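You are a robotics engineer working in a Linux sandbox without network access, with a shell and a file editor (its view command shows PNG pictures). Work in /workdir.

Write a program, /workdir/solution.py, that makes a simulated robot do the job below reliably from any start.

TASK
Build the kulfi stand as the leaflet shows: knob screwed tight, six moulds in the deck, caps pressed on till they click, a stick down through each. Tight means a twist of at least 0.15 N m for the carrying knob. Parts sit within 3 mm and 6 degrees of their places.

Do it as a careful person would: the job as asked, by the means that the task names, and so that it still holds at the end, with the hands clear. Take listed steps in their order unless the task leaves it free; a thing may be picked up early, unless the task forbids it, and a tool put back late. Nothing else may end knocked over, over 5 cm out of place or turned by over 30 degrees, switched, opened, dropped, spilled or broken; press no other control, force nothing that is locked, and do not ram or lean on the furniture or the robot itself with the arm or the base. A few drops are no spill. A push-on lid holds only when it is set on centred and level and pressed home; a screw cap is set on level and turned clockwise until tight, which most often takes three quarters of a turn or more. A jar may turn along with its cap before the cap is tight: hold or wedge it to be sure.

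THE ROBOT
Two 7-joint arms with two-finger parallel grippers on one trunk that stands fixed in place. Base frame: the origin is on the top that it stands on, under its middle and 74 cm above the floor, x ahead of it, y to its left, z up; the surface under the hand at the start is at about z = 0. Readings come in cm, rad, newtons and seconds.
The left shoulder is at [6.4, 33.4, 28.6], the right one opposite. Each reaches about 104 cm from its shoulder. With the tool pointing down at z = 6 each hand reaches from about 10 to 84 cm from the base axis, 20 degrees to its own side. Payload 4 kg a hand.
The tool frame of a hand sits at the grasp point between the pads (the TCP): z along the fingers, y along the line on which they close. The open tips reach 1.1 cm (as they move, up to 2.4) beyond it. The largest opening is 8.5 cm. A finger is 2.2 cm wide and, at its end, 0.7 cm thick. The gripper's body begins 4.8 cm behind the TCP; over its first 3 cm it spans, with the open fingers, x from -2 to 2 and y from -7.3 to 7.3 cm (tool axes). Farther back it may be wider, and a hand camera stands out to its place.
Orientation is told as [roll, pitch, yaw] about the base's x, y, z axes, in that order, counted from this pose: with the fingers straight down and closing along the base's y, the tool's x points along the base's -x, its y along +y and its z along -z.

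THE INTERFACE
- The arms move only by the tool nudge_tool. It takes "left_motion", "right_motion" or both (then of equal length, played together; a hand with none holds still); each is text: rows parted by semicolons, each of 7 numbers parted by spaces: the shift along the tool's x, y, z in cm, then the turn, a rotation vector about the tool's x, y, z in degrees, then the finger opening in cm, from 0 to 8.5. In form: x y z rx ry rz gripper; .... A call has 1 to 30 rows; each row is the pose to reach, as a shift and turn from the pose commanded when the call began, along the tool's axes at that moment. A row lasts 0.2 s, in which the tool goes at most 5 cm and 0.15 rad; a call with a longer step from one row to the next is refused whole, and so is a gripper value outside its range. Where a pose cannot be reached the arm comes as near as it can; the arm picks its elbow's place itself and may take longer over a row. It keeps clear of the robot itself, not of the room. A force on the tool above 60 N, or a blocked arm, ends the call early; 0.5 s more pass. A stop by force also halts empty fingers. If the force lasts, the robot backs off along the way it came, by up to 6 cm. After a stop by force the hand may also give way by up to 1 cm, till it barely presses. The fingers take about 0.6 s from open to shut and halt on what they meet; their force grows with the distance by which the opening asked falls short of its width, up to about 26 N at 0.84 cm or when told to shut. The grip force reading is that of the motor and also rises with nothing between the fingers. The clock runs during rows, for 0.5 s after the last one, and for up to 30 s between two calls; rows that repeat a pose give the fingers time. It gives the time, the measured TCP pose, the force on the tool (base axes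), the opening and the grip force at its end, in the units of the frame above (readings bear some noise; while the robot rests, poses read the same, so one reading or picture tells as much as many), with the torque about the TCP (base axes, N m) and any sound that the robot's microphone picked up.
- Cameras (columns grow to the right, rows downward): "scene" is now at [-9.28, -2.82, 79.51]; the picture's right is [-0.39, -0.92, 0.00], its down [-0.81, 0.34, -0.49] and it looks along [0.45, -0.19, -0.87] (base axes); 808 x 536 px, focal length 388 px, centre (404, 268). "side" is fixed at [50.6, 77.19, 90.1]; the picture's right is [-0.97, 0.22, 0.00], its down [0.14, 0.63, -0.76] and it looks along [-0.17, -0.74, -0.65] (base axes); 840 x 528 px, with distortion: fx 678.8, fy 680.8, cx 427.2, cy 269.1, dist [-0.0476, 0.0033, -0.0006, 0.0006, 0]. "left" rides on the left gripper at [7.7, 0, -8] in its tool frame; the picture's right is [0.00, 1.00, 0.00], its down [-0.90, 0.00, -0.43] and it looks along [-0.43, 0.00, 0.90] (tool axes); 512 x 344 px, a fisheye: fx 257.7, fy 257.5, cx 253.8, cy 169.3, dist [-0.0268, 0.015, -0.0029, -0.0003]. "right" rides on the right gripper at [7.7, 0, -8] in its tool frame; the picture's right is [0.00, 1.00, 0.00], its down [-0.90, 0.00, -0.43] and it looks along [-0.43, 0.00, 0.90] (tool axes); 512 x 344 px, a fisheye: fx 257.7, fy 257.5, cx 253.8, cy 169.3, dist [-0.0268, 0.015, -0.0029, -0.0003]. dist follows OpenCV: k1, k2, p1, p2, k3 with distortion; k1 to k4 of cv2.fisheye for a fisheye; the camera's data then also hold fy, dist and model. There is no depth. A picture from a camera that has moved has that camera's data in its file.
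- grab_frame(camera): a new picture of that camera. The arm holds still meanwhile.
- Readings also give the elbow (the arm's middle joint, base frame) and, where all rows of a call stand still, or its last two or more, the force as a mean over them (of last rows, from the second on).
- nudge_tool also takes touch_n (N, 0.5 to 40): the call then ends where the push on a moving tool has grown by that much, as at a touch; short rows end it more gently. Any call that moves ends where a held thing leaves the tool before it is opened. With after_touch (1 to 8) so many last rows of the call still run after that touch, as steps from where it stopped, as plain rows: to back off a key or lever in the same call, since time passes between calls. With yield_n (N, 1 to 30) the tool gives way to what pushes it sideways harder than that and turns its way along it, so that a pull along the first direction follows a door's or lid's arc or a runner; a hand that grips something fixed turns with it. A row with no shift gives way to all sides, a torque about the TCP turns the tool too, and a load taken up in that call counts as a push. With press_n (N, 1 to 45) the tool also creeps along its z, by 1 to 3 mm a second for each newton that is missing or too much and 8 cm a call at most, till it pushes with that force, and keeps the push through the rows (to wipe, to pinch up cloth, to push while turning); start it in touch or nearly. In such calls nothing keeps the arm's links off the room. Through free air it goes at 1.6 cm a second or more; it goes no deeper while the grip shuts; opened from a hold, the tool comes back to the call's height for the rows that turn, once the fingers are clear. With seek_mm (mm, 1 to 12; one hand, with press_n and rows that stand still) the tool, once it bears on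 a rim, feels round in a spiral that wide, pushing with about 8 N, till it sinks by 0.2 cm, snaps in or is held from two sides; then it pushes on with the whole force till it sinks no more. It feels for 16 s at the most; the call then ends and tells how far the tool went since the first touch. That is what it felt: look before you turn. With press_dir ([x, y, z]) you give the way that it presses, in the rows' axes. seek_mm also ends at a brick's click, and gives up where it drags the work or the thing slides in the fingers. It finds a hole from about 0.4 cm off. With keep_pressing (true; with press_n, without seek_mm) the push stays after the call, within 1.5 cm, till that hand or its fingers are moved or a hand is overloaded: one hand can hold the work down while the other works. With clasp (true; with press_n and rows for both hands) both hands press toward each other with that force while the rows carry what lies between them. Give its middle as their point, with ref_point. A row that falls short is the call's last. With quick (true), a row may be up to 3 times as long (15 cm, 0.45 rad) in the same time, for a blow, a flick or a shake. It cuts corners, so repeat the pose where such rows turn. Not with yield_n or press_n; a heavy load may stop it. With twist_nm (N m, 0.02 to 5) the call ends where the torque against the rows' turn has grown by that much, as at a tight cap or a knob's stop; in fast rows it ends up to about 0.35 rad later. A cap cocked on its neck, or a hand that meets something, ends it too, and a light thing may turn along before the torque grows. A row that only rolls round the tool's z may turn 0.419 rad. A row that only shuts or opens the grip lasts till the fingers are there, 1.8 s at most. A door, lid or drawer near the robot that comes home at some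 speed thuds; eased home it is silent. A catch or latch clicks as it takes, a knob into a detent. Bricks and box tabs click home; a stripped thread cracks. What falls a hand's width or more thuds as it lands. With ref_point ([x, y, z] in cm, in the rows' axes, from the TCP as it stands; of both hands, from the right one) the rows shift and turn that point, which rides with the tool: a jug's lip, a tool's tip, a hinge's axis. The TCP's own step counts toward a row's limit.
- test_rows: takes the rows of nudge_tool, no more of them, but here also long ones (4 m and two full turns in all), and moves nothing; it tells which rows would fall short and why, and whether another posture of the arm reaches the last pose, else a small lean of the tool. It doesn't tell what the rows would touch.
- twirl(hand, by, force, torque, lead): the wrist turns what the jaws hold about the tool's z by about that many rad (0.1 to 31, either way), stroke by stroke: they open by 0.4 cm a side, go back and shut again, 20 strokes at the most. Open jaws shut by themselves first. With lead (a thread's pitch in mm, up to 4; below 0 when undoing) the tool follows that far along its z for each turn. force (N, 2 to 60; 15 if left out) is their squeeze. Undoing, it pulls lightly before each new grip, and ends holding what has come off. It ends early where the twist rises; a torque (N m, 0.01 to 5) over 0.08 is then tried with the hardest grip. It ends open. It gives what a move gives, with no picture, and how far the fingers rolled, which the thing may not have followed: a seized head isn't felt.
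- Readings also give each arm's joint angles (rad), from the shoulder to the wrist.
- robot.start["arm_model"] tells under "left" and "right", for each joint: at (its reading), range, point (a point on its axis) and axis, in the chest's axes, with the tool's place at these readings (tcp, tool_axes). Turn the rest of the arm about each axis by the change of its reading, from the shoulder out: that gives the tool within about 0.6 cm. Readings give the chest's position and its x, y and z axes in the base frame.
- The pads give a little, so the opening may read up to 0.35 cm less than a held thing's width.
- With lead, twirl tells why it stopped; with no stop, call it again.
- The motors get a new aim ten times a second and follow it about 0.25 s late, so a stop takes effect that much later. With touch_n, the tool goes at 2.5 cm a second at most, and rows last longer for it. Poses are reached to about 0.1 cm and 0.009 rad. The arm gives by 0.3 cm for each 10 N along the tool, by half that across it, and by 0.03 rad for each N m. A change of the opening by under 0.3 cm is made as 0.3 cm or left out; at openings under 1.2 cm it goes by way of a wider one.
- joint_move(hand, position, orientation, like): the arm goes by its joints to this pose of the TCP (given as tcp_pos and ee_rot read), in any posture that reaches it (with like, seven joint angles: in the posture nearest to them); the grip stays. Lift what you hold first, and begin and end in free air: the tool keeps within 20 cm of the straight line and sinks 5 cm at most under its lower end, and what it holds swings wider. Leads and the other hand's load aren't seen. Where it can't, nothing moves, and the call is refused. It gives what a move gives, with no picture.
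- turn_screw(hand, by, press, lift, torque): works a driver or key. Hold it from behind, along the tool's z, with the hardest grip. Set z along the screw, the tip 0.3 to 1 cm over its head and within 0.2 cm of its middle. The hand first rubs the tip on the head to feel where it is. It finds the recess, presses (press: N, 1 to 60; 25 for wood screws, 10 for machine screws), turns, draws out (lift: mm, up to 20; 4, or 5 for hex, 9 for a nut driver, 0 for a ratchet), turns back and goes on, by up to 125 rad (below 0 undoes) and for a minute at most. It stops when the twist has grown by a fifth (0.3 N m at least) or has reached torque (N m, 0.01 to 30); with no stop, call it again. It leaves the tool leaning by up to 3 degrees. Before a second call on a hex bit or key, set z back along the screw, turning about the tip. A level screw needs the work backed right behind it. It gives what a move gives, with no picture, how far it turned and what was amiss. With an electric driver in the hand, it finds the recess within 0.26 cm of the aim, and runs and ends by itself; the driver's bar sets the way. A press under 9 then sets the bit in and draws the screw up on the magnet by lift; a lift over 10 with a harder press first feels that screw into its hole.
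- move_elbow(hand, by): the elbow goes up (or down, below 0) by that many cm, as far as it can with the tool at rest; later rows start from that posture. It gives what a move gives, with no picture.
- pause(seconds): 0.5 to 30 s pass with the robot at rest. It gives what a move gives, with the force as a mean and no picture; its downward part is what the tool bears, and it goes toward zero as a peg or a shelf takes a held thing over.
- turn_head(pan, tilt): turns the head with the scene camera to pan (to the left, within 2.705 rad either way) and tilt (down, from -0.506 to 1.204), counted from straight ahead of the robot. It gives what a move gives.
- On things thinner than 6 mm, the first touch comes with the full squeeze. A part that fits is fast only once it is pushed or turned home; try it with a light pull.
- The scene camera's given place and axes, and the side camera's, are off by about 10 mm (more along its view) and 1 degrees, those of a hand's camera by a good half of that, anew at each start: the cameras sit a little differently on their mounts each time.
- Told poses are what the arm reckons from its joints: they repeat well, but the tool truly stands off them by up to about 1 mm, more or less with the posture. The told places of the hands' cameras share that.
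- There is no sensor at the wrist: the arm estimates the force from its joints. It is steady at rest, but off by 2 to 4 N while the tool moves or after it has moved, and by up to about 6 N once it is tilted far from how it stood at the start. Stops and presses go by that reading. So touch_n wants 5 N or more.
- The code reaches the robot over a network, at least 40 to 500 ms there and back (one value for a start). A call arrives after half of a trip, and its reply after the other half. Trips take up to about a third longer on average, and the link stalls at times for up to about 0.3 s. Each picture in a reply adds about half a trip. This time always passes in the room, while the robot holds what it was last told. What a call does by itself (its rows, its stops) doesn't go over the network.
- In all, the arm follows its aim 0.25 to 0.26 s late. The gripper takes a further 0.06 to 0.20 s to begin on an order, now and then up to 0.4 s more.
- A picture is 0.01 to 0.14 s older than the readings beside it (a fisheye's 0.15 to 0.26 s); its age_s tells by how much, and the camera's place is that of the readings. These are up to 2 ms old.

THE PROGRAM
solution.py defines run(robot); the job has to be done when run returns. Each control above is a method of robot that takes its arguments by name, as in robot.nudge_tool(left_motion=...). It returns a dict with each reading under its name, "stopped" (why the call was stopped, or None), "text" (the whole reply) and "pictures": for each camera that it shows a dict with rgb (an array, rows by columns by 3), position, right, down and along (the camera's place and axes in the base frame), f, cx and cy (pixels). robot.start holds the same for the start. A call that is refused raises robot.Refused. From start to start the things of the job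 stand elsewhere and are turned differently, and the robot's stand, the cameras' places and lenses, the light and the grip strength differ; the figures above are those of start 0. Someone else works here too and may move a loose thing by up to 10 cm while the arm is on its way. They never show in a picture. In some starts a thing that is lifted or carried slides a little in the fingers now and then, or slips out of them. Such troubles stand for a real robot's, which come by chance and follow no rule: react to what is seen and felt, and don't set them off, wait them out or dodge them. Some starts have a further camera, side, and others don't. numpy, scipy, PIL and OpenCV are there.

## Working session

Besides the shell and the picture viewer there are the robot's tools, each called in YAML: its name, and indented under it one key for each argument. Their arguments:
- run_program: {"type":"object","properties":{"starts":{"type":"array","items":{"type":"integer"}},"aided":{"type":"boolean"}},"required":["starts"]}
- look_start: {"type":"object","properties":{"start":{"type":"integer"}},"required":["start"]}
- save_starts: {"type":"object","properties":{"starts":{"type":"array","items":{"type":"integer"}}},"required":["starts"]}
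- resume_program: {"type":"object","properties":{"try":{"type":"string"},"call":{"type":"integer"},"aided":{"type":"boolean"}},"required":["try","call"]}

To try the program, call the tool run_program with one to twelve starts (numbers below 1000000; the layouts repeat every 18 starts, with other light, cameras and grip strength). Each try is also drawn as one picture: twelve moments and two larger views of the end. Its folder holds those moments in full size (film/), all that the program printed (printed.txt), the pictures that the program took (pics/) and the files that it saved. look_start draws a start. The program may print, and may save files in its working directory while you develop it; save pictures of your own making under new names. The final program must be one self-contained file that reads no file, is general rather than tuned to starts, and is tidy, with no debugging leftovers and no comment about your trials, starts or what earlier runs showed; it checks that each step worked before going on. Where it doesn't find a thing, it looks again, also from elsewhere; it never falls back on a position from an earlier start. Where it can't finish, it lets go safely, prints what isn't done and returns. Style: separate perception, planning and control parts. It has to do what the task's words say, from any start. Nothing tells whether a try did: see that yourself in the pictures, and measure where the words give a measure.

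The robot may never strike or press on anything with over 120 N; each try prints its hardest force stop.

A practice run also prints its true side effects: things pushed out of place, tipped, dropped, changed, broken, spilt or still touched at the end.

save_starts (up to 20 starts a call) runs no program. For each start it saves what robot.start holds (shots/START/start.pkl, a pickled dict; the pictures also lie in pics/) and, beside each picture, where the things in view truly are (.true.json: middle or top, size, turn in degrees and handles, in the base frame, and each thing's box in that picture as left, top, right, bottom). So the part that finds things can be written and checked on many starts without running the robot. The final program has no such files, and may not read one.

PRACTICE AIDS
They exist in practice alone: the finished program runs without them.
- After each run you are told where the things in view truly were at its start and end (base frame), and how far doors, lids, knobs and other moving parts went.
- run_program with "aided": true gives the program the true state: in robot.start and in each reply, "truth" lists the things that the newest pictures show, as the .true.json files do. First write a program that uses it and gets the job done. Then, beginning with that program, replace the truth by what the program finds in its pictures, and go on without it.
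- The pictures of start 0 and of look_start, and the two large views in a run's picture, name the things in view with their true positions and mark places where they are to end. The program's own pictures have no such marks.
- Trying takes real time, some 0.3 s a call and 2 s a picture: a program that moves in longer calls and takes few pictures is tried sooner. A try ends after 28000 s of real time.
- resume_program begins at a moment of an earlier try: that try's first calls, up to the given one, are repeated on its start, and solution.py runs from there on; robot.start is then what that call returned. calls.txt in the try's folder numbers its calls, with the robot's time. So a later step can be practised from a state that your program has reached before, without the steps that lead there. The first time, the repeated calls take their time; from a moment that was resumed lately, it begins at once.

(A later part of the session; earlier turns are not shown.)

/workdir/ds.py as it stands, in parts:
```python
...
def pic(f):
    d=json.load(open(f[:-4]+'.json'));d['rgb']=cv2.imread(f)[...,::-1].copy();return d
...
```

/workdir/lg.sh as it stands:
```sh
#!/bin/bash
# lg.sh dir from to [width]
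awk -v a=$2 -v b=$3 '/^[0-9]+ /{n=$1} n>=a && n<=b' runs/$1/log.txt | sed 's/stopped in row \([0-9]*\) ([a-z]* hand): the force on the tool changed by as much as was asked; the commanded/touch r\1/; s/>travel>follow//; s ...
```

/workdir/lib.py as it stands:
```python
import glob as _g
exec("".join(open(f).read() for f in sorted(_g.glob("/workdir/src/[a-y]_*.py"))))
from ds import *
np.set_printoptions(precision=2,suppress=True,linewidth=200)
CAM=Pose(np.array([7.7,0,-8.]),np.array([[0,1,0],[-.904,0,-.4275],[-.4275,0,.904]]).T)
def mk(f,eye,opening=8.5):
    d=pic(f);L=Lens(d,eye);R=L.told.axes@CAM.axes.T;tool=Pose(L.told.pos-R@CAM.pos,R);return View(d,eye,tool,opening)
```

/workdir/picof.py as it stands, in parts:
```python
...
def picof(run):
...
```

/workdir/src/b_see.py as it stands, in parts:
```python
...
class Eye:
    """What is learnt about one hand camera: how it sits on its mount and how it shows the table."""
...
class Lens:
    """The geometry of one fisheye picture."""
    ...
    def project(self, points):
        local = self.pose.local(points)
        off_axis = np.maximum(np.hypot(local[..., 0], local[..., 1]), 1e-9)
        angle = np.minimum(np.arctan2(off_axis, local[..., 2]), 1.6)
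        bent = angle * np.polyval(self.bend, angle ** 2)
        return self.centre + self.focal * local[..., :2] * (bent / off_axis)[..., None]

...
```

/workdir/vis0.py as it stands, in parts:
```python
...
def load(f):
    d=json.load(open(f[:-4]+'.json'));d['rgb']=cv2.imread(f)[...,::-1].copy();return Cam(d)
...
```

```bash
cd /workdir && awk 'NR>=717 && NR<=780' runs/016_start18/log.txt | grep -n "" | head -1 >/dev/null; n=$(awk 'NR==716{print $1}' runs/016_start18/log.txt); ./lg.sh 016_start18 $n $((n+45)) 230
```

```text
556 1120s stick>insert>sight>look_from>set_fingers>order r [39.29,-22.07,26.25] F [2,-2,1] w 0.0 q3 -0.2 q7 0.2    T  base [37.8,-23] z0.0 y-90.0 t0;  deck [37.9,-23] z5.4 y-118.0 t0;  knob [37.8,-23] z7.6 y66.0 t0
   # DROP stick mid [42.78,-27.43,18.34] axis [-0,0,1]
!! Setback: the stick DROP.
557 1122s back_off>rise>order r [39.25,-22.09,31.25] F [2,-0,0] Mz -0.13 w 0.0 q3 -0.2 q7 0.2    T  base [37.8,-23] z0.0 y-90.0 t0;  deck [37.9,-23] z5.4 y-118.0 t0;  knob [37.8,-23] z7.6 y66.0 t0
558 1126s search>seek>look_from>order r [39.12,-28.99,25.32] F [1,-0,1] w 8.53 q7 -1.0    T mould [38.1,-29.6] z0.6 y-138.0 t0
559 1129s search>seek>look_from>order r [37.86,-34.9,20.03] F [0,-1,0] w 8.53 q3 0.2 q7 -2.0   
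561 1133s search>seek>look_from>order r [47.73,-34.99,19.99] F [1,-2,1] w 8.53 q7 -0.9   
563 1137s search>seek>look_from>order r [51.71,-26.07,19.95] F [1,-1,-0] w 8.53 q3 -0.3 q7 -0.1   
565 1141s search>seek>look_from>order r [45.17,-18.74,19.99] F [2,-2,-0] w 8.53 q3 -0.6 q7 0.7    T mould [43.4,-19.5] z0.6 y-88.0 t0
567 1145s search>seek>look_from>order r [35.83,-21.68,20.06] F [2,-1,-0] w 8.53 q3 -1.0 q7 1.8    T  base [37.8,-23] z0.0 y-90.0 t0;  deck [37.9,-23] z5.4 y-118.0 t0;  knob [37.8,-23] z7.6 y66.0 t0
   # recognise None
   # follow score 0.78 [44.53,-27.3,3.79] [-0.53,0.64,0.55]
   # track stick mid [44.5,-27.27,3.91] axis [-0.54,0.65,0.54] astray
   # plan stick mid [44.5,-27.27,3.91] axis [-0.54,0.65,0.54] astray cost 3.3 right at [47.6,-31,2.7] twist 2.2 lean 0.75 griplean -1.39 foot [11.03,0,3.6] stop None
570 1150s stick>pick>follow>order r [47.58,-31.04,14.66] F [2,-2,0] w 2.35 q3 -0.9 q7 2.1   
571 1152s stick>pick>lift_elbow>order r [47.58,-31.04,14.71] F [1,-3,0] Mz -0.13 w 2.35 q3 -0.2 q7 2.6 {'by': 6.178152311725}  
572 1154s stick>pick>go>follow>order r [47.59,-30.98,7.66] F [2,-2,1] w 2.35 q3 -0.2 q7 2.6   
573 1159s stick>pick>lower>order r [47.56,-31.03,2.54] F [2,-2,1] Mz 0.20 w 2.35 q3 -0.2 q7 2.6 {t6.0}  
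574 1160s stick>pick>seize>set_fingers>order r [47.59,-31.02,2.51] F [3,-3,1] Mz 0.15 w 0.55 q3 -0.2 q7 2.6   
575 1162s stick>pick>rise>order r [47.38,-30.95,5.26] F [0,-2,-8] w 0.55 q3 -0.2 q7 2.6   
576 1166s stick>insert>sight>inspect>look_from>order r [43.79,-19.61,19.42] F [0,-3,-6] w 0.55 q3 0.4 q7 1.2   
   # look foot [11.16,0,3.47]
   # cap at [43.43,-19.43] z8.30: NOT [43.43,-19.43] yaw -0.988 g 0.00 sup 0.00 seen 0.76
   # find_again cap False [43.43,-19.43]
578 1169s stick>insert>sight>inspect>look_from>order r [43.42,-19.36,26.95] F [2,-2,0] w 0.55 q3 0.6 q7 0.2   
   # look foot [11.16,0,3.47]
   # cap at [43.43,-19.43] z8.30: NOT [44.06,-19.54] yaw -0.988 g 0.09 sup 0.19 seen 0.65
   # find_again cap False [43.43,-19.43]
580 1174s stick>insert>sight>inspect>look_from>order r [43.38,-19.42,29.06] F [2,-2,-1] w 0.55 q3 0.3 q7 1.7   
   # look foot [11.16,0,3.47]
   # cap at [43.43,-19.43] z8.30: NOT [43.43,-19.43] yaw -0.988 g 0.00 sup 0.00 seen 0.64
   # find_again cap False [43.43,-19.43]
582 1178s stick>insert>sight>inspect>look_from>order r [43.41,-19.42,29.04] F [0,-2,-0] w 0.55 q3 0.6 q7 0.1   
583 1182s stick>insert>sight>inspect>look_from>order r [43.41,-19.44,28.97] F [2,-2,1] w 0.55 q3 0.9 q7 -1.3   
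   # look foot [11.16,0,3.47]
   # cap at [43.43,-19.43] z8.30: NOT [43.43,-19.43] yaw -0.988 g 0.00 sup 0.00 seen 0.61
   # find_again cap False [43.43,-19.43]
!! Setback: the cap can't be seen.
585 1184s back_off>rise>order r [43.39,-19.44,34] F [2,-2,-0] w 0.55 q3 0.9 q7 -1.4   
586 1187s stick>insert>sight>inspect>look_from>order r [43.48,-19.43,18.95] F [1,-1,1] Mz 0.26 w 0.55 q3 0.7 q7 -0.7   
   # look foot [11.16,0,3.47]
   # cap at [43.43,-19.43] z8.30: NOT [43.43,-19.43] yaw -0.988 g 0.00 sup 0.00 seen 0.78
   # find_again cap False [43.43,-19.43]
588 1191s stick>insert>sight>inspect>look_from>order r [43.42,-19.48,27.01] F [1,-2,-1] w 0.55 q3 0.5 q7 0.2   
   # look foot [11.16,0,3.47]
   # cap at [43.43,-19.43] z8.30: NOT [43.43,-19.43] yaw -0.988 g 0.00 sup 0.00 seen 0.65
   # find_again cap False [43.43,-19.43]
590 1196s stick>insert>sight>inspect>look_from>order r [43.43,-19.39,28.99] F [1,-1,0] w 0.55 q3 0.2 q7 1.7   
   # look foot [11.16,0,3.47]
   # cap at [43.43,-19.43] z8.30: NOT [43.43,-19.43] yaw -0.988 g 0.00 sup 0.00 seen 0.62
   # find_again cap False [43.43,-19.43]
592 1200s stick>insert>sight>inspect>look_from>order r [43.46,-19.41,28.94] F [2,-0,0] Mz -0.16 w 0.55 q3 0.5 q7 0.1   
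593 1204s stick>insert>sight>inspect>look_from>order r [43.43,-19.43,29.04] F [-0,-1,0] Mz -0.14 w 0.55 q3 0.8 q7 -1.4   
   # look foot [11.16,0,3.47]
   # cap at [43.43,-19.43] z8.30: NOT [43.43,-19.43] yaw -0.988 g 0.00 sup 0.00 seen 0.61
   # find_again cap False [43.43,-19.43]
!! Setback: the cap can't be seen.
595 1206s back_off>rise>order r [43.4,-19.45,34.05] F [1,-0,-1] Mz -0.13 w 0.55 q3 0.8 q7 -1.4   
596 1208s stick>insert>sight>inspect>look_from>order r [43.44,-19.46,18.97] F [2,-0,0] w 0.55 q3 0.6 q7 -0.7   
   # look foot [11.16,0,3.47]
   # cap at [43.43,-19.43] z8.30: NOT [43.43,-19.43] yaw -0.988 g 0.00 sup 0.00 seen 0.76
   # find_again cap False [43.43,-19.43]
598 1212s stick>insert>sight>inspect>look_from>order r [43.46,-19.39,27.07] F [1,-2,-1] Mz -0.17 w 0.55 q3 0.5 q7 0.1   
   # look foot [11.16,0,3.47]
   # cap at [43.43,-19.43] z8.30: NOT [43.43,-19.43] yaw -0.988 g 0.00 sup 0.00 seen 0.65
   # find_again cap False [43.43,-19.43]
600 1217s stick>insert>sight>inspect>look_from>order r [43.4,-19.46,29.02] F [1,-1,1] w 0.55 q3 0.2 q7 1.7   
   # look foot [11.16,0,3.47]
   # cap at [43.43,-19.43] z8.30: NOT [43.43,-19.43] yaw -0.988 g 0.00 sup 0.00 seen 0.62
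   # find_again cap False [43.43,-19.43]
```

```bash
cd /workdir && cat picof.py ds.py; for s in 19 20 21 24 25 26 28; do echo "== $s"; grep -n "DROP stick\|GIVE\|# track stick\|# track None\|# recognise stick\|# follow\|# plan stick\|# plan NONE\|Setback" runs/016_start$s/log.txt | awk '/DROP stick/{on=1} on' | grep -v "the stick DROP" | sed 's/\.0,/,/g; s/, /,/g; s/ astray//; s/# plan stick mid [^ ]* axis [^ ]*/plan/; s/   # //' | cut -c1-150 | head -24; done
```

```text
"""picof(run) -> list of (call, where, file, following '#' lines)"""
import glob,re
def picof(run):
    L=open(f'/workdir/runs/{run}/log.txt').read().split('\n')
    fs=[f for f in sorted(glob.glob(f'/workdir/runs/{run}/pics/*t.png')) if not f.split('/')[-1].startswith('000')]
    out=[];last=''
    for i,l in enumerate(L):
        if ' PIC ' in l:
            notes=[]
            for m in L[i+1:]:
                if not m.startswith('   #'): break
                notes.append(m[5:])
            w=float(re.search(r' w ([-\d.]+)',last).group(1))
            out.append(dict(call=int(l.split()[0]),where=l.split()[1],f=fs[len(out)],notes=notes,w=w,last=last))
        elif ' w ' in l and l[:1].isdigit(): last=l
    assert len(out)==len(fs),(len(out),len(fs))
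    return out
def views(run,test=lambda p:True):
    import lib,numpy as np
    P=picof(run);eyes={h:lib.Eye() for h in lib.HANDS}
    for p in P:
        h='right' if 'right' in p['f'] else 'left';e=eyes[h]
        if len(e.table_colours)<9 or test(p): v=lib.mk(p['f'],e,p['w'])
        if test(p): p['hand']=h;yield p,v
        for n in p['notes']:
            if n.startswith('calibrate'):
                m=[np.array(eval(x)) for x in re.findall(r'\[.*?\]',n)]
                for hh,x in zip(('left','right') if len(m)==2 else (h,),m): eyes[hh].mount=np.r_[x[:3],np.radians(x[3:])]
"""Offline helpers: pictures of runs and true layouts."""
import json,glob,numpy as np,cv2
def pic(f):
    d=json.load(open(f[:-4]+'.json'));d['rgb']=cv2.imread(f)[...,::-1].copy();return d
def truth(s):
    T={}
    for f in glob.glob(f'/workdir/shots/{s%18}/pics/*.true.json'):
        for t in json.load(open(f))['things']: T[(t['name'],tuple(t['centre']))]=t
    out={}
    for (n,c),t in T.items(): out.setdefault(n.split()[-1],[]).append([c[0],c[1],t['yaw']])
    return {k:np.array(v) for k,v in out.items()}
def tile(ims,n):
    h=max(i.shape[0] for i in ims);w=max(i.shape[1] for i in ims)
    ims=[cv2.copyMakeBorder(i,0,h-i.shape[0],0,w-i.shape[1],0) for i in ims]
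    while len(ims)%n: ims.append(ims[0]*0)
    return np.vstack([np.hstack(ims[i:i+n]) for i in range(0,len(ims),n)])
== 19
1011:DROP stick mid [38.92,-32.79,16.35] axis [-0,0,1.0]
1026:follow score 0.91 [39.43,-30.67,4.11] [0.31,-0.75,-0.58]
1027:track stick mid [39.44,-30.69,4.13] axis [0.31,-0.75,-0.58]
1028:   plan cost 3.3 right at [38.26,-27.82,8.5] twist 1.8 lean 0.25 griplean 1.20 foot [-10.39,0,5.89] stop None
1085:DROP stick mid [43.74,-42.8,13.85] axis [-0,0,1.0]
1100:follow score 0.28 [36.77,-66.48,0.44] [-1,-0.02,-0.01]
1101:track None
1163:follow score 0.16 [0.75,-17.2,10.62] [0.73,-0.51,0.46]
1164:track None
1176:follow score 0.60 [42.2,-32.67,3.26] [-0.12,-0.88,0.46]
1177:track stick mid [42.2,-32.69,3.33] axis [-0.12,-0.88,0.45]
1191:follow score 0.79 [42.17,-32.77,3.28] [0.11,0.88,-0.46]
1192:track stick mid [42.17,-32.75,3.32] axis [0.11,0.88,-0.46]
1193:   plan cost 5.0 right at [41.53,-37.74,6.99] twist 1.6 lean 0.00 griplean -1.10 foot [11.04,0,6.74] stop None
1249:DROP stick mid [39.74,-33.15,23.26] axis [0,0,1.0]
1264:follow score 0.90 [37.2,-28.43,5.96] [-0.4,0.92,-0.0]
1265:track stick mid [37.2,-28.43,5.96] axis [-0.4,0.92,-0.0]
1266:   plan cost -0.9 right at [38.98,-32.51,7.06] twist 2.0 lean 0.00 griplean -1.57 foot [11.2,0,1.12] stop None
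== 20
935:DROP stick mid [46.42,-11.68,17.8] axis [0,0,1.0]
950:follow score 0.86 [46.13,-13.58,0.25] [0.91,-0.43,0.0]
951:track stick mid [46.13,-13.58,0.3] axis [0.91,-0.43,0.0]
952:   plan cost 5.1 right at [51.72,-16.21,2.67] twist -0.8 lean -0.25 griplean 1.32 foot [-11.94,-0,5.49] stop None
954:   plan cost 5.1 right at [51.72,-16.21,2.67] twist 2.4 lean 0.25 griplean -1.32 foot [11.94,0,5.49] stop None
1011:DROP stick mid [42.67,-26.82,22.92] axis [0,0,1.0]
1026:follow score 0.81 [50.16,-10.87,0.22] [-0.86,-0.51,0.01]
1027:track stick mid [50.16,-10.87,0.3] axis [-0.86,-0.51,0.0]
1040:follow score 0.94 [50.25,-10.83,0.23] [0.86,0.51,0.0]
1041:track stick mid [50.25,-10.83,0.3] axis [0.86,0.51,0.0]
1042:   plan cost 9.2 left at [54.54,-8.31,2.67] twist -1.9 lean 0.25 griplean -1.32 foot [10.77,0,5.2] stop None
1048:!! Setback: the left hand didn't get where it was sent.
1052:   plan cost 9.2 left at [54.54,-8.31,2.67] twist -1.9 lean 0.25 griplean -1.32 foot [10.77,0,5.2] stop None
1062:!! Setback: the stick couldn't be gripped.
1075:follow score 0.93 [50.56,-11.79,0.32] [0.87,0.49,0.0]
1076:track stick mid [50.56,-11.79,0.3] axis [0.87,0.49,0.0]
1077:   plan cost 7.4 left at [54.9,-9.34,2.67] twist -1.9 lean 0.25 griplean -1.32 foot [10.77,-0,5.2] stop None
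1079:   plan cost 6.7 left at [52.52,-10.68,2.47] twist -1.9 lean 0.00 griplean -1.57 foot [9,-0,2.17] stop ([24.93,-10.95,2.97],-0.0)
1081:   plan cost 7.2 left at [50.61,-11.76,2.47] twist -1.8 lean 0.00 griplean -1.57 foot [6.8,-0,2.17] stop ([24.02,-12.95,2.97],-0.0)
1083:   plan cost 7.9 right at [50.52,-11.81,2.47] twist 0.1 lean 0.00 griplean -1.57 foot [6.8,0,2.17] stop ([23.97,-13.04,2.97],0.0)
1108:follow score 0.96 [24.2,-12.96,0.23] [-0.67,-0.74,-0.0]
1109:track stick mid [24.2,-12.96,0.3] axis [-0.67,-0.74,0.0]
1110:   plan cost 1.8 left at [28.34,-8.38,2.67] twist -1.2 lean 0.25 griplean -1.32 foot [11.94,-0,5.49] stop None
1169:DROP stick mid [42.06,-13.7,19.02] axis [-0,-0,1.0]
== 21
1157:DROP stick mid [38.36,-22.04,19.87] axis [0,0.01,1.0]
1172:follow score 0.37 [43.58,-16.71,6.06] [0.93,0.36,-0.03]
1173:track None
1235:follow score 0.37 [45.52,24.8,0.4] [1,-0.01,0.02]
1236:track None
1248:follow score 0.38 [43.76,-16.7,5.81] [-0.93,-0.36,-0.01]
1249:track None
1250:!! GIVE UP stick a stick can't be found
1288:DROP stick mid [43.87,-35.61,23.18] axis [-0,0,1.0]
1303:follow score 0.67 [41.75,-26.27,5.86] [0.26,-0.95,-0.18]
1304:track stick mid [41.75,-26.27,5.86] axis [0.26,-0.95,-0.18]
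1317:follow score 0.54 [43.15,-31.52,5.04] [0.27,-0.95,-0.15]
1318:track stick mid [43.15,-31.52,5.04] axis [0.27,-0.95,-0.15]
1319:plan NONE
1343:plan NONE
1360:DROP stick mid [35.36,-28.46,23.91] axis [0.01,0,1.0]
1375:follow score 0.75 [38.72,-32.5,2.97] [0.84,-0.33,0.43]
1376:track stick mid [38.75,-32.51,3.09] axis [0.85,-0.33,0.42]
1377:   plan cost 18.1 right at [44.48,-36.26,6.73] twist 1.9 lean 0.25 griplean -1.47 foot [11.07,0,3.51] stop None
1385:!! Setback: the stick couldn't be gripped.
1399:follow score 0.70 [42.78,-28.59,5.42] [0.24,-0.95,-0.2]
1400:track stick mid [42.78,-28.59,5.42] axis [0.24,-0.95,-0.2]
1401:   plan cost 10.0 right at [43.05,-34.18,7.59] twist 2.8 lean -0.25 griplean -1.39 foot [12.22,-0,4.43] stop None
1419:   plan cost 9.0 right at [43.97,-33.32,6.65] twist 1.8 lean 0.25 griplean -1.52 foot [11.17,-0,2.72] stop None
== 24
861:DROP stick mid [40.12,-24.91,17.35] axis [-0,0,1.0]
876:follow score 0.84 [44.35,-13.2,0.16] [0.57,0.82,-0.01]
877:track stick mid [44.35,-13.2,0.3] axis [0.57,0.82,0.0]
890:follow score 0.74 [44.25,-13.34,0.16] [0.57,0.82,0.02]
891:track stick mid [44.26,-13.34,0.3] axis [0.57,0.82,0.0]
892:   plan cost 8.1 left at [40.51,-18.71,2.71] twist 1.9 lean 0.50 griplean -1.07 foot [10.51,0,8.48] stop None
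951:DROP stick mid [40.7,-19.44,21.68] axis [-0,-0,1.0]
966:follow score 0.90 [41.18,-19.94,0.53] [-0.39,0.92,0.05]
967:track stick mid [41.18,-19.93,0.6] axis [-0.39,0.92,0.04]
968:   plan cost 1.4 right at [40.31,-17.86,2.64] twist -1.6 lean 0.00 griplean -1.53 foot [8.99,-0,2.34] stop ([30.75,16.36,2.74],0.04)
970:   plan cost 1.9 right at [41.16,-19.89,2.54] twist -1.5 lean 0.00 griplean -1.53 foot [6.79,-0,2.24] stop ([32.87,16.96,2.74],0.04)
972:   plan cost 2.0 right at [40.51,-18.34,2.83] twist -1.6 lean -0.25 griplean -1.78 foot [8.83,-0,0.36] stop ([31.25,16.5,2.96],-0.21)
974:   plan cost 2.2 left at [40.31,-17.86,2.64] twist -0.2 lean 0.00 griplean -1.53 foot [8.99,-0,2.34] stop ([15.04,-13.67,2.74],0.04)
998:recognise stick mid [40.18,-32.47,7.35] axis [0,0,1.0]
1015:!! Setback: the stick couldn't be gripped.
1029:follow score 0.42 [42.48,-31.83,3.56] [-0.15,0.99,0.02]
1030:track None
1092:follow score 0.12 [-6.41,-15.33,4.78] [-0.57,0.54,-0.61]
1093:track None
1105:follow score 0.70 [14.97,-17.14,0.23] [-0.04,-1,-0.01]
1106:track stick mid [14.97,-17.14,0.3] axis [-0.04,-1,0.0]
1119:follow score 0.98 [14.94,-17.03,0.17] [0.03,1,0.01]
1120:track stick mid [14.94,-17.03,0.3] axis [0.03,1,0.0]
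1123:   plan cost 1.8 right at [15.12,-10.49,2.71] twist 0.4 lean -0.50 griplean 1.07 foot [-10.51,-0,8.48] stop None
== 25
1031:DROP stick mid [43.06,-42.47,17.95] axis [-0,-0,1.0]
1046:follow score 0.88 [43.94,-40.96,4.23] [0.02,-0.77,-0.64]
1047:track stick mid [43.94,-41.05,4.33] axis [0.02,-0.78,-0.63]
1048:plan NONE
1051:plan NONE
1074:plan NONE
1090:DROP stick mid [44.71,-43.18,19.89] axis [0,-0,1.0]
1105:follow score 0.76 [42.37,-40.8,4.8] [0.23,0.73,0.65]
1106:track stick mid [42.36,-40.85,4.65] axis [0.23,0.72,0.66]
1107:plan NONE
1108:plan NONE
1111:plan NONE
1112:plan NONE
1135:plan NONE
1136:plan NONE
1151:DROP stick mid [42.16,-57.68,13.79] axis [0,-0,1.0]
1164:recognise stick mid [42.17,-57.72,7.35] axis [0,0,1.0]
1165:plan NONE
1166:plan NONE
1190:plan NONE
1191:plan NONE
1214:plan NONE
1215:   plan cost 17.5 right at [42,-41.95,6.9] twist 1.5 lean 0.75 griplean -1.54 foot [6.06,-0,2.67] stop ([30,-9.4,3.25],0.04)
1224:!! Setback: the stick couldn't be gripped.
== 26
834:DROP stick mid [43.12,-49.32,16.17] axis [0,0,1.0]
848:recognise stick mid [43.13,-49.3,7.35] axis [0,0,1.0]
886:DROP stick mid [43.36,-36.48,19.63] axis [-0,-0,1.0]
900:follow None
901:track None
963:follow score 0.42 [45.49,14.82,0.43] [-1,0,0.0]
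964:track None
977:follow score 0.29 [39.16,-27.15,6.01] [0.65,-0.76,-0.01]
978:track None
979:!! GIVE UP stick a stick can't be found
1019:DROP stick mid [44.02,-39.22,23.26] axis [0,-0.01,1.0]
1033:follow score 0.83 [48.02,-32.98,0.26] [-0.39,-0.92,0.01]
1034:track stick mid [48.02,-32.98,0.3] axis [-0.39,-0.92,0.0]
1047:follow score 0.87 [48,-32.94,0.17] [0.39,0.92,-0.0]
1048:track stick mid [48,-32.94,0.3] axis [0.39,0.92,0.0]
1049:plan NONE
1074:plan NONE
1097:plan NONE
1098:!! GIVE UP stick no hand can get at a stick
== 28
779:DROP stick mid [41.74,-55.48,19.72] axis [0,0.01,1.0]
794:follow None
795:track None
857:follow score 0.18 [-5.05,14.15,1.07] [-0.01,1,-0.01]
858:track None
871:follow score 0.36 [43.56,-52.26,6.0] [-0.48,-0.88,0.02]
872:track None
873:!! GIVE UP stick a stick can't be found
913:DROP stick mid [42.28,-58.22,20.18] axis [-0,0,1.0]
928:follow score 0.46 [42.51,-53.4,8.1] [-0.68,0.67,0.29]
929:track stick mid [42.51,-53.4,8.1] axis [-0.68,0.67,0.29]
930:   plan cost 7.9 right at [38.29,-49.21,12.08] twist 2.8 lean -0.25 griplean 1.03 foot [-10.56,-0,8.79] stop None
986:DROP stick mid [42.6,-79.04,13.84] axis [-0,-0,1.0]
1001:follow score 0.88 [38.76,-70.64,0.35] [-0.01,1,-0.02]
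1002:track stick mid [38.76,-70.64,0.3] axis [-0.01,1,0.0]
1015:follow score 0.88 [38.72,-70.59,0.27] [0.01,-1,0.0]
1016:track stick mid [38.72,-70.59,0.3] axis [0.01,-1,0.0]
1017:plan NONE
1041:plan NONE
1042:!! GIVE UP stick no hand can get at a stick
```

```bash
cd /workdir && for f in runs/0{0,1}[0-9]_start*/log.txt; do grep -B3 "left the tool\|has left" $f | sed "s/ T .*//; s/ ALL .*//; s/q3.*STOP/STOP/; s/q3.*//; s/ F \[[^]]*\] Mz [-0-9.]*//; s/\.0,/,/g; s/, /,/g" | cut -c1-175 | sed "s|^|${f:5:11} |" | grep -v "#\|PIC"; done 2>/dev/null | head -60
```

```text
012_start2/ 185 333s fit_mould>fetch>pick>lower l [25.61,14.7,8.65] w 6.03 
012_start2/ 186 334s fit_mould>fetch>pick>seize>grip l [25.6,14.63,8.67] w 4.32 
012_start2/ 187 336s fit_mould>fetch>pick>rise l [25.61,14.67,11.69] w 4.32 
012_start2/ 188 336s fit_mould>insert>sight>look_from>travel>follow l [25.63,14.67,11.68] w 1.87 STOP stopped in row 1 (left hand): the held thing left the tool; the commanded pose is now
013_start2/ 479 766s work>fit_stick>fetch>pick>go>follow r [42.63,-17.8,16.29] w 2.39 
013_start2/ 480 768s work>fit_stick>fetch>pick>lower r [42.62,-17.77,13.84] w 2.39 
013_start2/ 481 769s work>fit_stick>fetch>pick>seize>grip r [42.59,-17.77,13.83] w 0.57 
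013_start2/ 482 770s work>fit_stick>fetch>pick>rise r [42.58,-17.74,20.38] w 0.0 STOP stopped in row 4 (right hand): the held thing left the tool; the commanded pose is now the measured  
013_start7/ 220 478s work>fit_mould>fetch>pick>lower r [23.66,5.42,8.65] w 5.99 
013_start7/ 221 480s work>fit_mould>fetch>pick>seize>grip r [23.67,5.44,8.69] w 4.37 
013_start7/ 222 481s work>fit_mould>fetch>pick>rise r [23.69,5.38,11.79] w 4.37 
013_start7/ 223 483s work>fit_mould>insert>sight>look_from>travel>follow r [32.11,-3.31,18.78] w 1.11 STOP stopped in row 7 (right hand): the held thing left the tool; the commanded pose 
016_start20 413 818s _work2>work>back_off>rise>_play2>order l [38.8,3.88,40.59] w 4.37 
016_start20 414 818s _work2>work>straighten>rise>_play2>order l [38.82,3.94,41.09] w 4.37 
016_start20 415 828s _work2>work>straighten>order l [33.64,44.67,34.97] w 4.37 
016_start20 416 831s _work2>work>fit_mould>insert>sight>look_from>travel>follow>_play2>order l [44.57,18.32,26.48] w 0.0 STOP stopped in row 12 (left hand): the held thing left the tool; 
016_start23 299 472s _work2>work>fit_knob>fetch>_pick2>pick>lower>_play2>order r [45.45,-19.35,3.04] w 4.79 
016_start23 300 473s _work2>work>fit_knob>fetch>_pick2>pick>seize>set_fingers>_play2>order r [45.45,-19.33,3.07] w 2.71 
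016_start23 301 474s _work2>work>fit_knob>fetch>_pick2>pick>rise>_play2>order r [45.48,-19.44,6.14] w 2.71 
016_start23 302 476s _work2>work>fit_knob>insert>sight>look_from>travel>follow>_play2>order r [46.16,-28.03,11.86] w 0.0 STOP stopped in row 7 (right hand): the held thing left the tool; 
016_start23 --
016_start23 325 508s _work2>work>fit_knob>fetch>_pick2>pick>go>follow>_play2>order r [45.96,-24.83,5.52] w 4.85 
016_start23 326 510s _work2>work>fit_knob>fetch>_pick2>pick>lower>_play2>order r [46.01,-24.81,3.15] w 4.85 
016_start23 327 512s _work2>work>fit_knob>fetch>_pick2>pick>seize>set_fingers>_play2>order r [45.99,-24.81,3.15] w 2.77 
016_start23 328 513s _work2>work>fit_knob>fetch>_pick2>pick>rise>_play2>order r [45.96,-24.82,6.19] w 0.0 STOP stopped in row 2 (right hand): the held thing left the tool; the commanded p
```

```bash
cd /workdir && cat > t_pics.py <<'EOF'
"""t_pics.py out size  run:call:x,y,z ...  -> crops round a point in the 5 seek pictures after a call"""
import sys
from lib import *
from picof import *
rows=[];R=int(sys.argv[2])
for a in sys.argv[3:]:
    run,call,p=a.split(':');p=np.array(eval(p),float);ims=[]
    for q in [q for q in picof(run) if q['call']>int(call)][:5]:
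        d=pic(q['f']);L=Lens(d,Eye());u,v=L.project(p).astype(int);im=cv2.copyMakeBorder(d['rgb'][...,::-1],300,300,300,300,0)
        u,v=np.clip(u,-100,600)+300,np.clip(v,-100,440)+300
        ims.append(cv2.resize(im[v-R:v+R,u-R:u+R],(220,220),interpolation=cv2.INTER_CUBIC))
    rows.append(np.hstack(ims))
cv2.imwrite(sys.argv[1],np.vstack(rows))
EOF
for s in 19 22 23 26 27 29; do echo "== $s"; grep -A22 "DROP knob" runs/016_start$s/log.txt | grep -o "DROP knob.*\|^[0-9]* .*back_off\|knob \[[^;]*\|recognise.*" | sed 's/ _work.*//' | uniq | head -7| tr '\n' ' '; echo; done
```

```text
== 19
DROP knob mid [30.09, -51.91, 18.01] axis [-0.0, -0.0, 1.0] 91 170s recognise knob mid [30.13, -51.71, 1.4] axis [0.0, 0.0, 1.0] knob [30.1, -51.7] z0.0 y88.0 t0 
== 22
DROP knob mid [25.95, -32.7, 4.37] axis [0.01, 0.0, 1.0] 98 185s knob [23.4, -31.9] z[-0.4, 3.5] y71.0 t90 recognise knob mid [23.31, -31.84, 1.4] axis [0.0, 0.0, 1.0] knob [23.4, -31.9] z-0.4 y71.0 t90 
== 23
DROP knob mid [50.75, -68.19, 17.93] axis [-0.0, 0.0, 1.0] 75 127s knob [50.5, -59.3] z[-0.5, 3.8] y47.0 t98 knob [50.5, -59.3] z-0.5 y47.0 t98 ALL  knob [50.5, -59.3] z[-0.5, 3.8] y47.0 t98 recognise None knob [50.5, -59.3] z[-0.5, 3.8] y47.0 t98 
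== 26
DROP knob mid [55.74, -59.21, 8.14] axis [0.0, 0.0, 1.0] 78 127s recognise knob mid [55.7, -59.11, 1.4] axis [0.0, 0.0, 1.0] knob [55.7, -59.2] z0.0 y155.0 t0 
== 27
DROP knob mid [46.61, -24.64, 7.3] axis [0.0, 0.0, 1.0] 100 216s knob [50.5, -23.1] z[-0.5, 3.5] y-106.0 t90 recognise knob mid [50.52, -23.17, 1.4] axis [0.0, 0.0, 1.0] knob [50.5, -23.1] z-0.5 y-106.0 t90 
== 29
DROP knob mid [14.99, -1.07, 8.17] axis [-0.0, -0.0, 1.0] 89 162s knob [8.0, 1.8] z[0.0, 2.8] y154.0 t180 recognise knob mid [8.05, 1.85, 1.4] axis [0.0, 0.0, 1.0] 
```

```bash
cd /workdir && python t_pics.py v/a.png 28 016_start19:91:30.1,-51.7,1.4 016_start22:98:23.4,-31.9,1.5 016_start27:100:50.5,-23.1,1.5 016_start29:89:8,1.8,1.4; grep -l knob shots/0/pics/*.true.json | head -1 | xargs python -c "
import json,sys
for t in json.load(open(sys.argv[1]))['things']:
    if 'knob' in t['name']: print(t)"; grep -A22 "DROP knob" runs/016_start23/log.txt | tail -12 | cut -c1-200;  grep  "seize.* w [23]" runs/016_start2[379]/log.txt | sed 's/.* w \([0-9.]*\).*knob/\1/' | tr '\n' ';' | cut -c1-1200
```

```text
{'name': 'carrying knob', 'centre': [42.8, -39.5, 1.4], 'size': [3.0, 3.0, 2.8], 'yaw': -77.0, 'tilt': 0, 'foot_top_z': [0.0, 2.8], 'box': [80, 89, 99, 109]}
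84 _work2>work>search>seek>look_from>look>order PIC right
85 150s _work2>work>search>seek>look_from>travel>follow>_play2>order r [50.15, -59.26, 20.07] F [-1.0, 1.0, 1.0] Mz -0.17 w 8.51 q3 -0.2 q7 2.1 e64    T  knob [50.5, -59.3] z-0.5 y47.0 t98 ALL  knob [
86 _work2>work>search>seek>look_from>look>order PIC right
   # recognise None
   # track None
87 153s _work2>work>search>survey>change_to>park>travel>follow>_play2>order r [31.56, -63.4, 27.61] F [1.0, -0.0, 2.0] Mz -0.25 w 8.51 q3 0.2 q7 1.1 e69    ALL  knob [50.5, -59.3] z[-0.5, 3.8] y47.0 t
88 156s _work2>work>search>survey>change_to>park>travel>follow>_play2>order r [18.23, -60.44, 34.0] F [0.0, 1.0, 2.0] Mz -0.14 w 8.51 q3 0.4 q7 -0.0 e71    ALL  knob [50.5, -59.3] z[-0.5, 3.8] y47.0 t
89 158s _work2>work>search>survey>park>travel>follow>_play2>order l [33.76, 44.68, 34.89] F [-1.0, -0.0, 1.0] Mz 0.08 w 8.51 q3 0.1 q7 0.0 e71    ALL  knob [50.5, -59.3] z[-0.5, 3.8] y47.0 t98
90 160s _work2>work>search>survey>follow>_play2>order l [45.98, 33.02, 31.96] F [-0.0, -0.0, 0.0] Mz 0.08 w 8.51 q3 -0.1 q7 -0.0 e70    ALL  knob [50.5, -59.3] z[-0.5, 3.8] y47.0 t98
91 _work2>work>search>survey>look>order PIC left
92 162s _work2>work>search>survey>follow>_play2>order l [36.57, 23.54, 25.99] F [0.0, -0.0, 0.0] Mz 0.05 w 8.51 q3 -0.1 q7 -1.4 e70    ALL  knob [50.5, -59.3] z[-0.5, 3.8] y47.0 t98
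93 _work2>work>search>survey>look>order PIC left
runs/016_start23/log.txt:52 95s _work2>work>fit_deck>fetch>_pick2>pick>seize>set_fingers>_play2>order r [45.57, -7.39, 2.9] F [-1.0, 0.0, 1.0] Mz 0.05 w 2.41 q3 -0.1 q7 -0.1 e59    T  deck [45.5, -7.4] z0.0 y-93.0 t0;3.0 [51.5, -75.8] z0.0 y-154.0 t0;runs/016_start23/log.txt:169 259s _work2>work>fit_knob>fetch>_pick2>pick>seize>set_fingers>_play2>order r [32.75, 13.24, 3.1] F [-0.0, -1.0, 3.0] Mz -0.09 w 2.77 q3 -0.3 q7 1.4 e56   ;runs/016_start23/log.txt:235 367s _work2>work>fit_knob>fetch>_pick2>pick>seize>set_fingers>_play2>order r [45.39, -19.36, 3.1] F [-0.0, 0.0, 2.0] Mz -0.14 w 2.81 q3 -0.1 q7 -0.1 e61   ;runs/016_start23/log.txt:300 473s _work2>work>fit_knob>fetch>_pick2>pick>seize>set_fingers>_play2>order r [45.45, -19.33, 3.07] F [-0.0, 1.0, 2.0] Mz -0.09 w 2.71 q3 -0.2 q7 -0.2 e61   ;runs/016_start23/log.txt:327 512s _work2>work>fit_knob>fetch>_pick2>pick>seize>set_fingers>_play2>order r [45.99, -24.81, 3.15] F [-1.0, 1.0, 2.0] Mz -0.06 w 2.77 q3 -0.2 q7 -0.2 e62   ;runs/016_start23/log.txt:354 548s _work2>work>fit_knob>fetch>_pick2>pick>seize>set_fingers>_play2>order r [45.52, -23.76, 3.11] F [-0.0, 1.0, 2.0] Mz 0.09 w 2.71 q3 -0.2 q7 -0.2 e62   ;runs/016_start23/log.tx
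```

View /workdir/v/a.png

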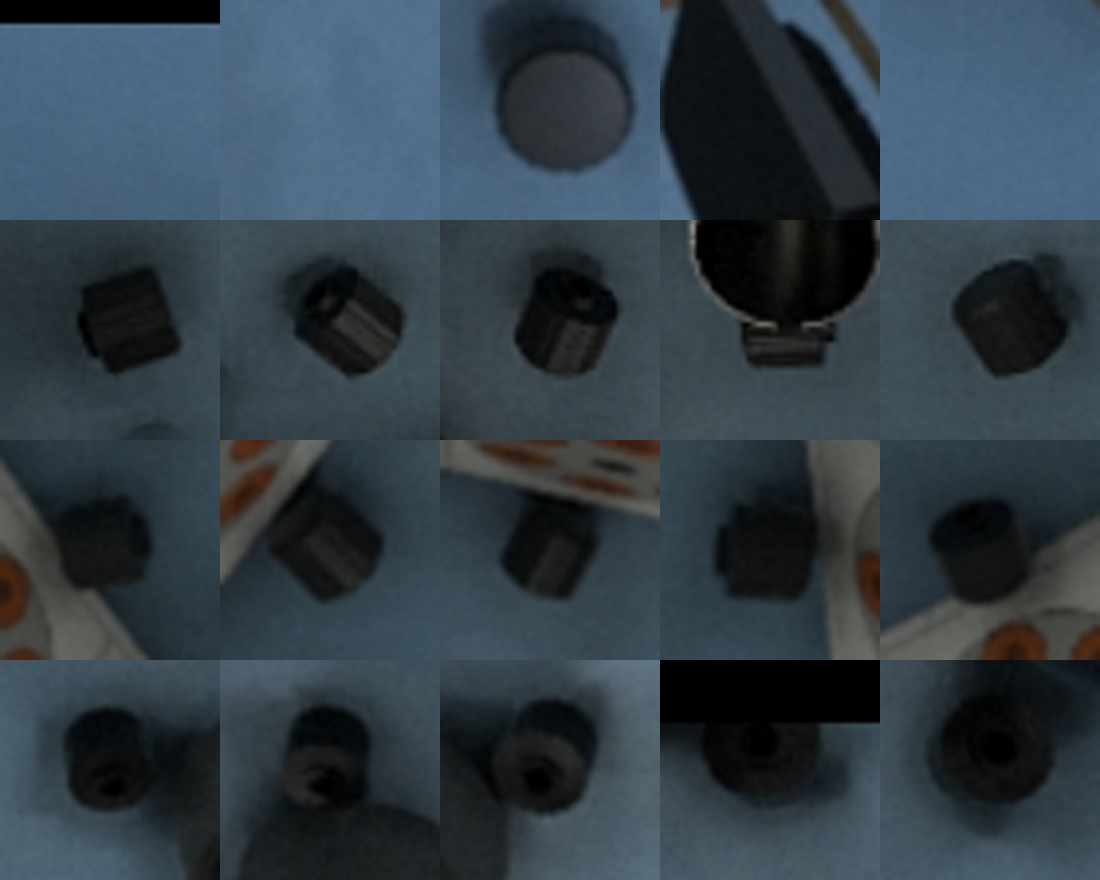

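```bash
cd /workdir && for s in 19 20 24 26; do echo "== $s"; grep -B7 -m2 "didn't get where" runs/016_start$s/log.txt | grep -v "PIC\|# look\|# deck\|test:" | sed 's/_work2>work>//; s/>_play2>order//; s/>travel>follow//; s/fetch>//; s/_pick2>//; s/\.0,/,/g; s/, /,/g; s/ T .*//; s/ ALL.*//; s/ Mz [-0-9.]*//' | cut -c1-230; done
```

```text
== 19
261 548s fit_mould>pick>go>follow l [30.32,10.23,8.01] F [1,0,1.0] w 6.05 q3 -0.2 q7 -2.5 e66   
262 552s fit_mould>pick>lower l [30.34,10.19,2.85] F [2,1,1.0] w 6.05 q3 -0.1 q7 -2.5 e64 {'touch_n': 6.0}  
263 554s fit_mould>pick>seize>set_fingers l [30.36,10.18,2.88] F [2,1,1.0] w 4.0 q3 -0.1 q7 -2.5 e64   
264 555s fit_mould>pick>rise l [30.34,10.19,5.91] F [2,0,0.0] w 4.0 q3 -0.2 q7 -2.5 e65   
265 560s fit_mould>set_down l [32.12,6.71,6.9] F [2,1,-0.0] w 4.0 q3 -0.7 q7 -1.1 e62   
266 564s fit_mould>set_down l [33.64,2.95,7.89] F [1,0,0.0] w 4.0 q3 -1.2 q7 0.6 e54   
267 568s fit_mould>set_down l [34.67,2.67,8.8] F [2,1,-2.0] w 4.0 q3 -1.5 q7 1.7 e21  STOP stopped in row 14 (left hand): the arm was blocked (upper arm on something outside); the commanded p 
!! Setback: the left hand didn't get where it was sent.
== 20
   # seen_in mould at [32.96,17.12] z0.00: [32.92,17.12] yaw -0.821 g -0.06 sup 0.97 seen 1.00
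387 788s fit_mould>pick>go>follow l [32.99,17.1,11.23] F [0,1,2.0] w 6.04 q3 2.2 q7 -0.6 e66   
388 790s fit_mould>pick>lower l [32.97,17.17,8.66] F [1,1,2.0] w 6.04 q3 2.2 q7 -0.7 e65 {'touch_n': 6.0}  
389 792s fit_mould>pick>seize>set_fingers l [32.97,17.18,8.68] F [0,1,2.0] w 4.37 q3 2.2 q7 -0.7 e64   
390 794s fit_mould>pick>rise l [32.88,17.19,11.72] F [-0,1,1.0] w 4.37 q3 2.1 q7 -0.7 e66   
391 796s fit_mould>insert>sight>look_from l [38.64,3.19,21.22] F [1,1,1.0] w 4.37 q3 1.6 q7 -0.5 e54   
!! Setback: the left hand didn't get where it was sent.
--
   # track stick mid [50.25,-10.83,0.3] axis [0.86,0.51,0.0] astray
   # plan stick mid [50.25,-10.83,0.3] axis [0.86,0.51,0.0] astray cost 9.2 left at [54.54,-8.31,2.67] twist -1.9 lean 0.25 griplean -1.32 foot [10.77,0,5.2] stop None
813 1762s fit_stick>take_over>change_to>park r [41.11,-43.71,30.8] F [1,1,-0.0] w 8.5 q3 0.1 q7 1.1 e70   
814 1766s fit_stick>take_over>change_to>park r [18.21,-60.31,33.97] F [-1,0,2.0] w 8.5 q3 0.5 q7 -0.0 e71   
816 1771s fit_stick>pick>follow l [53.33,23.48,25.63] F [-1,3,0.0] w 2.42 q3 1.8 q7 0.5 e60   
817 1773s fit_stick>pick>follow l [56.34,2.57,20.29] F [-1,2,1.0] w 2.42 q3 1.6 q7 1.1 e46   
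!! Setback: the left hand didn't get where it was sent.
== 24
313 706s fit_mould>pick>go>follow r [23.39,-13.94,8.93] F [2,-0,2.0] w 6.01 q3 -0.4 q7 -2.3 e68   
314 710s fit_mould>pick>lower r [23.4,-13.87,3.73] F [1,-1,0.0] w 6.01 q3 -0.2 q7 -2.4 e65 {'touch_n': 6.0}  
315 712s fit_mould>pick>seize>set_fingers r [23.39,-13.9,3.72] F [1,-1,1.0] w 4.0 q3 -0.2 q7 -2.4 e65   
316 713s fit_mould>pick>rise r [23.41,-13.92,6.71] F [2,2,0.0] w 4.0 q3 -0.3 q7 -2.4 e67   
317 719s fit_mould>set_down r [22.58,-4.27,11.19] F [0,-2,-0.0] w 4.0 q3 -0.9 q7 -1.0 e65   
318 723s fit_mould>set_down r [17.26,6.75,11.26] F [1,-0,-1.0] w 3.96 q3 -1.3 q7 0.7 e52   
319 728s fit_mould>set_down r [17.23,8.21,12.03] F [5,-1,1.0] w 3.96 q3 -1.5 q7 1.7 e21  STOP stopped in row 15 (right hand): the arm was blocked (upper arm on something outside); the commanded  
!! Setback: the right hand didn't get where it was sent.
320 729s back_off>rise r [17.19,8.18,17.03] F [3,-3,-1.0] w 3.96 q3 -1.6 q7 1.6 e24   
321 730s fit_mould>insert>sight>put_aside>rise r [17.23,8.18,21.05] F [3,-1,-0.0] w 3.96 q3 -1.6 q7 1.6 e27   
322 733s fit_mould>insert>sight>put_aside>set_down r [17.06,8.2,10.1] F [5,-0,-1.0] w 3.96 q3 -1.5 q7 1.8 e21  STOP stopped in row 6 (right hand): the arm was blocked (upper arm on something outside); the commanded p 
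!! Setback: the right hand didn't get where it was sent.
== 26
231 428s fit_mould>pick>go>follow l [29.19,5.1,8.16] F [-0,0,-0.0] w 6.04 q3 -0.2 q7 -2.3 e66   
232 432s fit_mould>pick>lower l [29.2,5.12,2.94] F [0,0,1.0] w 6.04 q3 -0.1 q7 -2.3 e63 {'touch_n': 6.0}  
233 434s fit_mould>pick>seize>set_fingers l [29.27,5.07,3.03] F [1,-0,0.0] w 4.0 q3 -0.1 q7 -2.3 e63   
234 435s fit_mould>pick>rise l [29.24,5.13,5.99] F [-0,-0,-0.0] w 4.0 q3 -0.2 q7 -2.3 e65   
235 438s fit_mould>set_down l [30.66,1.04,32.98] F [0,-0,1.0] w 4.0 q3 -0.4 q7 -1.6 e70   
236 443s fit_mould>set_down l [32.97,-6.51,32.92] F [4,1,2.0] w 4.0 q3 1.5 q7 1.0 e55   
237 448s fit_mould>set_down l [34.45,-9.21,10.07] F [4,2,-1.0] w 4.0 q3 1.7 q7 1.7 e22  STOP stopped in row 16 (left hand): the arm was blocked (upper arm on something outside); the commanded p 
!! Setback: the left hand didn't get where it was sent.
```

```bash
cd /workdir && f() { sed 's/_work2>work>//; s/>_play2>order//; s/>travel>follow//; s/fetch>//; s/_pick2>//; s/\.0,/,/g; s/, /,/g; s/ ALL.*//; s/ Mz [-0-9.]*//; s/ q3.* e[0-9]* / /; s/stopped in row \([0-9]*\) .*changed by.*commanded/touch \1/' | cut -c1-${1:-200}; }; for s in 20 21 25; do echo "== $s"; grep -B9 -m2 "cap couldn't be gripped" runs/016_start$s/log.txt | grep  "plan\|lower\|seize\|transfer" | f; done; for s in 20 21 24; do echo "== $s"; grep -B9 -m2 "stick couldn't be gripped" runs/016_start$s/log.txt | grep  "plan\|lower\|seize\|transfer" | f; done; grep -B12 -m1 "stick didn't go in" runs/016_start20/log.txt | f 150;  grep "# plan stick" runs/016_start20/log.txt | tail -2 | f
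```

```text
== 20
516 1064s fit_cap>pick>lower r [44.28,24.38,4.34] F [-1,0,1.0] w 6.71 {'touch_n': 6.0} STOP touch 12 
== 21
571 1025s fit_cap>pick>lower l [30.86,-0.57,2.36] F [-1,0,2.0] w 6.68 {'touch_n': 6.0} STOP touch 18  
== 25
625 1208s fit_cap>pick>lower r [51.07,-51.83,5.78] F [-0,1,0.0] w 3.65 {'touch_n': 6.0} STOP touch 4  
646 1244s fit_cap>pick>lower r [51.08,-51.82,5.81] F [-2,-0,2.0] w 3.6 {'touch_n': 6.0} STOP touch 4  
== 20
826 1801s fit_stick>pick>lower l [54.51,-8.3,2.91] F [-2,1,1.0] w 2.42 {'touch_n': 6.0} STOP touch 18  
827 1802s fit_stick>pick>seize>set_fingers l [54.6,-8.37,3.15] F [-1,1,4.0] w 0.0   
== 21
   # plan stick mid [43.15,-31.52,5.04] axis [0.27,-0.95,-0.15] astray cost 18.1 right at [44.48,-36.26,6.73] twist 1.9 lean 0.25 griplean -1.47 foot [11.07,0,3.51] stop None
1105 2002s fit_stick>pick>lower r [44.57,-36.24,7.23] F [0,-2,2.0] w 2.35 {'touch_n': 6.0} STOP touch 18 
   # plan stick mid [42.78,-28.59,5.42] axis [0.24,-0.95,-0.2] astray cost 10.6 right at [44.35,-34.82,6.68] twist 1.9 lean 0.50 griplean -1.27 foot [11.49,-0,6.16] stop None
1159 2105s fit_stick>pick>lower r [44.35,-34.82,7.11] F [-1,-3,2.0] w 2.39 {'touch_n': 6.0} STOP touch 18 
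== 24
795 1620s fit_stick>pick>lower r [40.22,-32.5,13.8] F [0,1,2.0] w 2.41 {'touch_n': 6.0}  
796 1622s fit_stick>pick>seize>set_fingers r [40.22,-32.5,13.8] F [1,1,2.0] w 0.0   
946 fit_stick>insert>sight>inspect>look_from>look>order PIC right
   # look foot [-11.95,0,5.39]
   # seen_in cap at [35.7,-1.43] z8.30: [35.81,-1.49] yaw 1.666 g -0.06 sup 0.86 seen 1.00
947 2052s fit_stick>insert>sight r [35.4,-3.68,30.07] F [0,1,-1.0] w 0.55    T mould [35.8,-1.4] z0.6 y-176.0 t0; stick [35.7,-1.4] z17.2 y83.0 t0
948 2053s fit_stick>insert>go>follow r [35.49,-3.74,25.75] F [0,0,-0.0] w 0.55    T mould [35.8,-1.4] z0.6 y-176.0 t0; stick [35.8,-1.5] z12.9 y83.0 t
949 2056s fit_stick>insert>lower r [35.7,-3.63,23.24] F [-1,0,-0.0] w 0.55 {'touch_n': 6.0}   T mould [35.8,-1.4] z0.6 y-176.0 t0; stick [36,-1.4] z10
950 2057s fit_stick>insert>rise r [35.71,-3.69,25.68] F [0,-0,-1.0] w 0.55    T mould [35.8,-1.4] z0.6 y-176.0 t0; stick [36,-1.4] z12.8 y83.0 t0
951 2058s fit_stick>insert>put_aside>rise r [35.66,-3.64,29.74] F [0,-0,-1.0] w 0.55    T mould [35.8,-1.4] z0.6 y-176.0 t0; stick [36,-1.4] z16.8 y83
952 2062s fit_stick>insert>put_aside>set_down r [20.51,-0.82,6.08] F [1,1,1.0] w 0.55   
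953 2065s fit_stick>insert>put_aside>set_down>lower r [20.5,-0.91,2.77] F [0,0,0.0] w 0.55 {'touch_n': 6.0}  
954 2066s fit_stick>insert>put_aside>set_down>release>set_fingers r [20.5,-0.91,2.78] F [0,0,0.0] w 2.42   
955 2068s fit_stick>insert>put_aside>set_down>rise r [20.52,-0.82,8.85] F [-0,1,-1.0] w 2.42   
!! Setback: the stick didn't go in.
   # plan stick mid [31.45,-8.09,0.3] axis [0.81,-0.58,0.0] astray cost 1.4 right at [26.42,-4.52,2.67] twist 1.6 lean -0.25 griplean 1.32 foot [-11.94,0,5.49] stop None
   # plan stick mid [21,-7.03,0.3] axis [0.07,-1,0.0] astray cost 0.3 right at [21.4,-12.67,2.47] twist 0.7 lean 0.00 griplean -1.57 foot [12.4,-0,2.17] stop None
```

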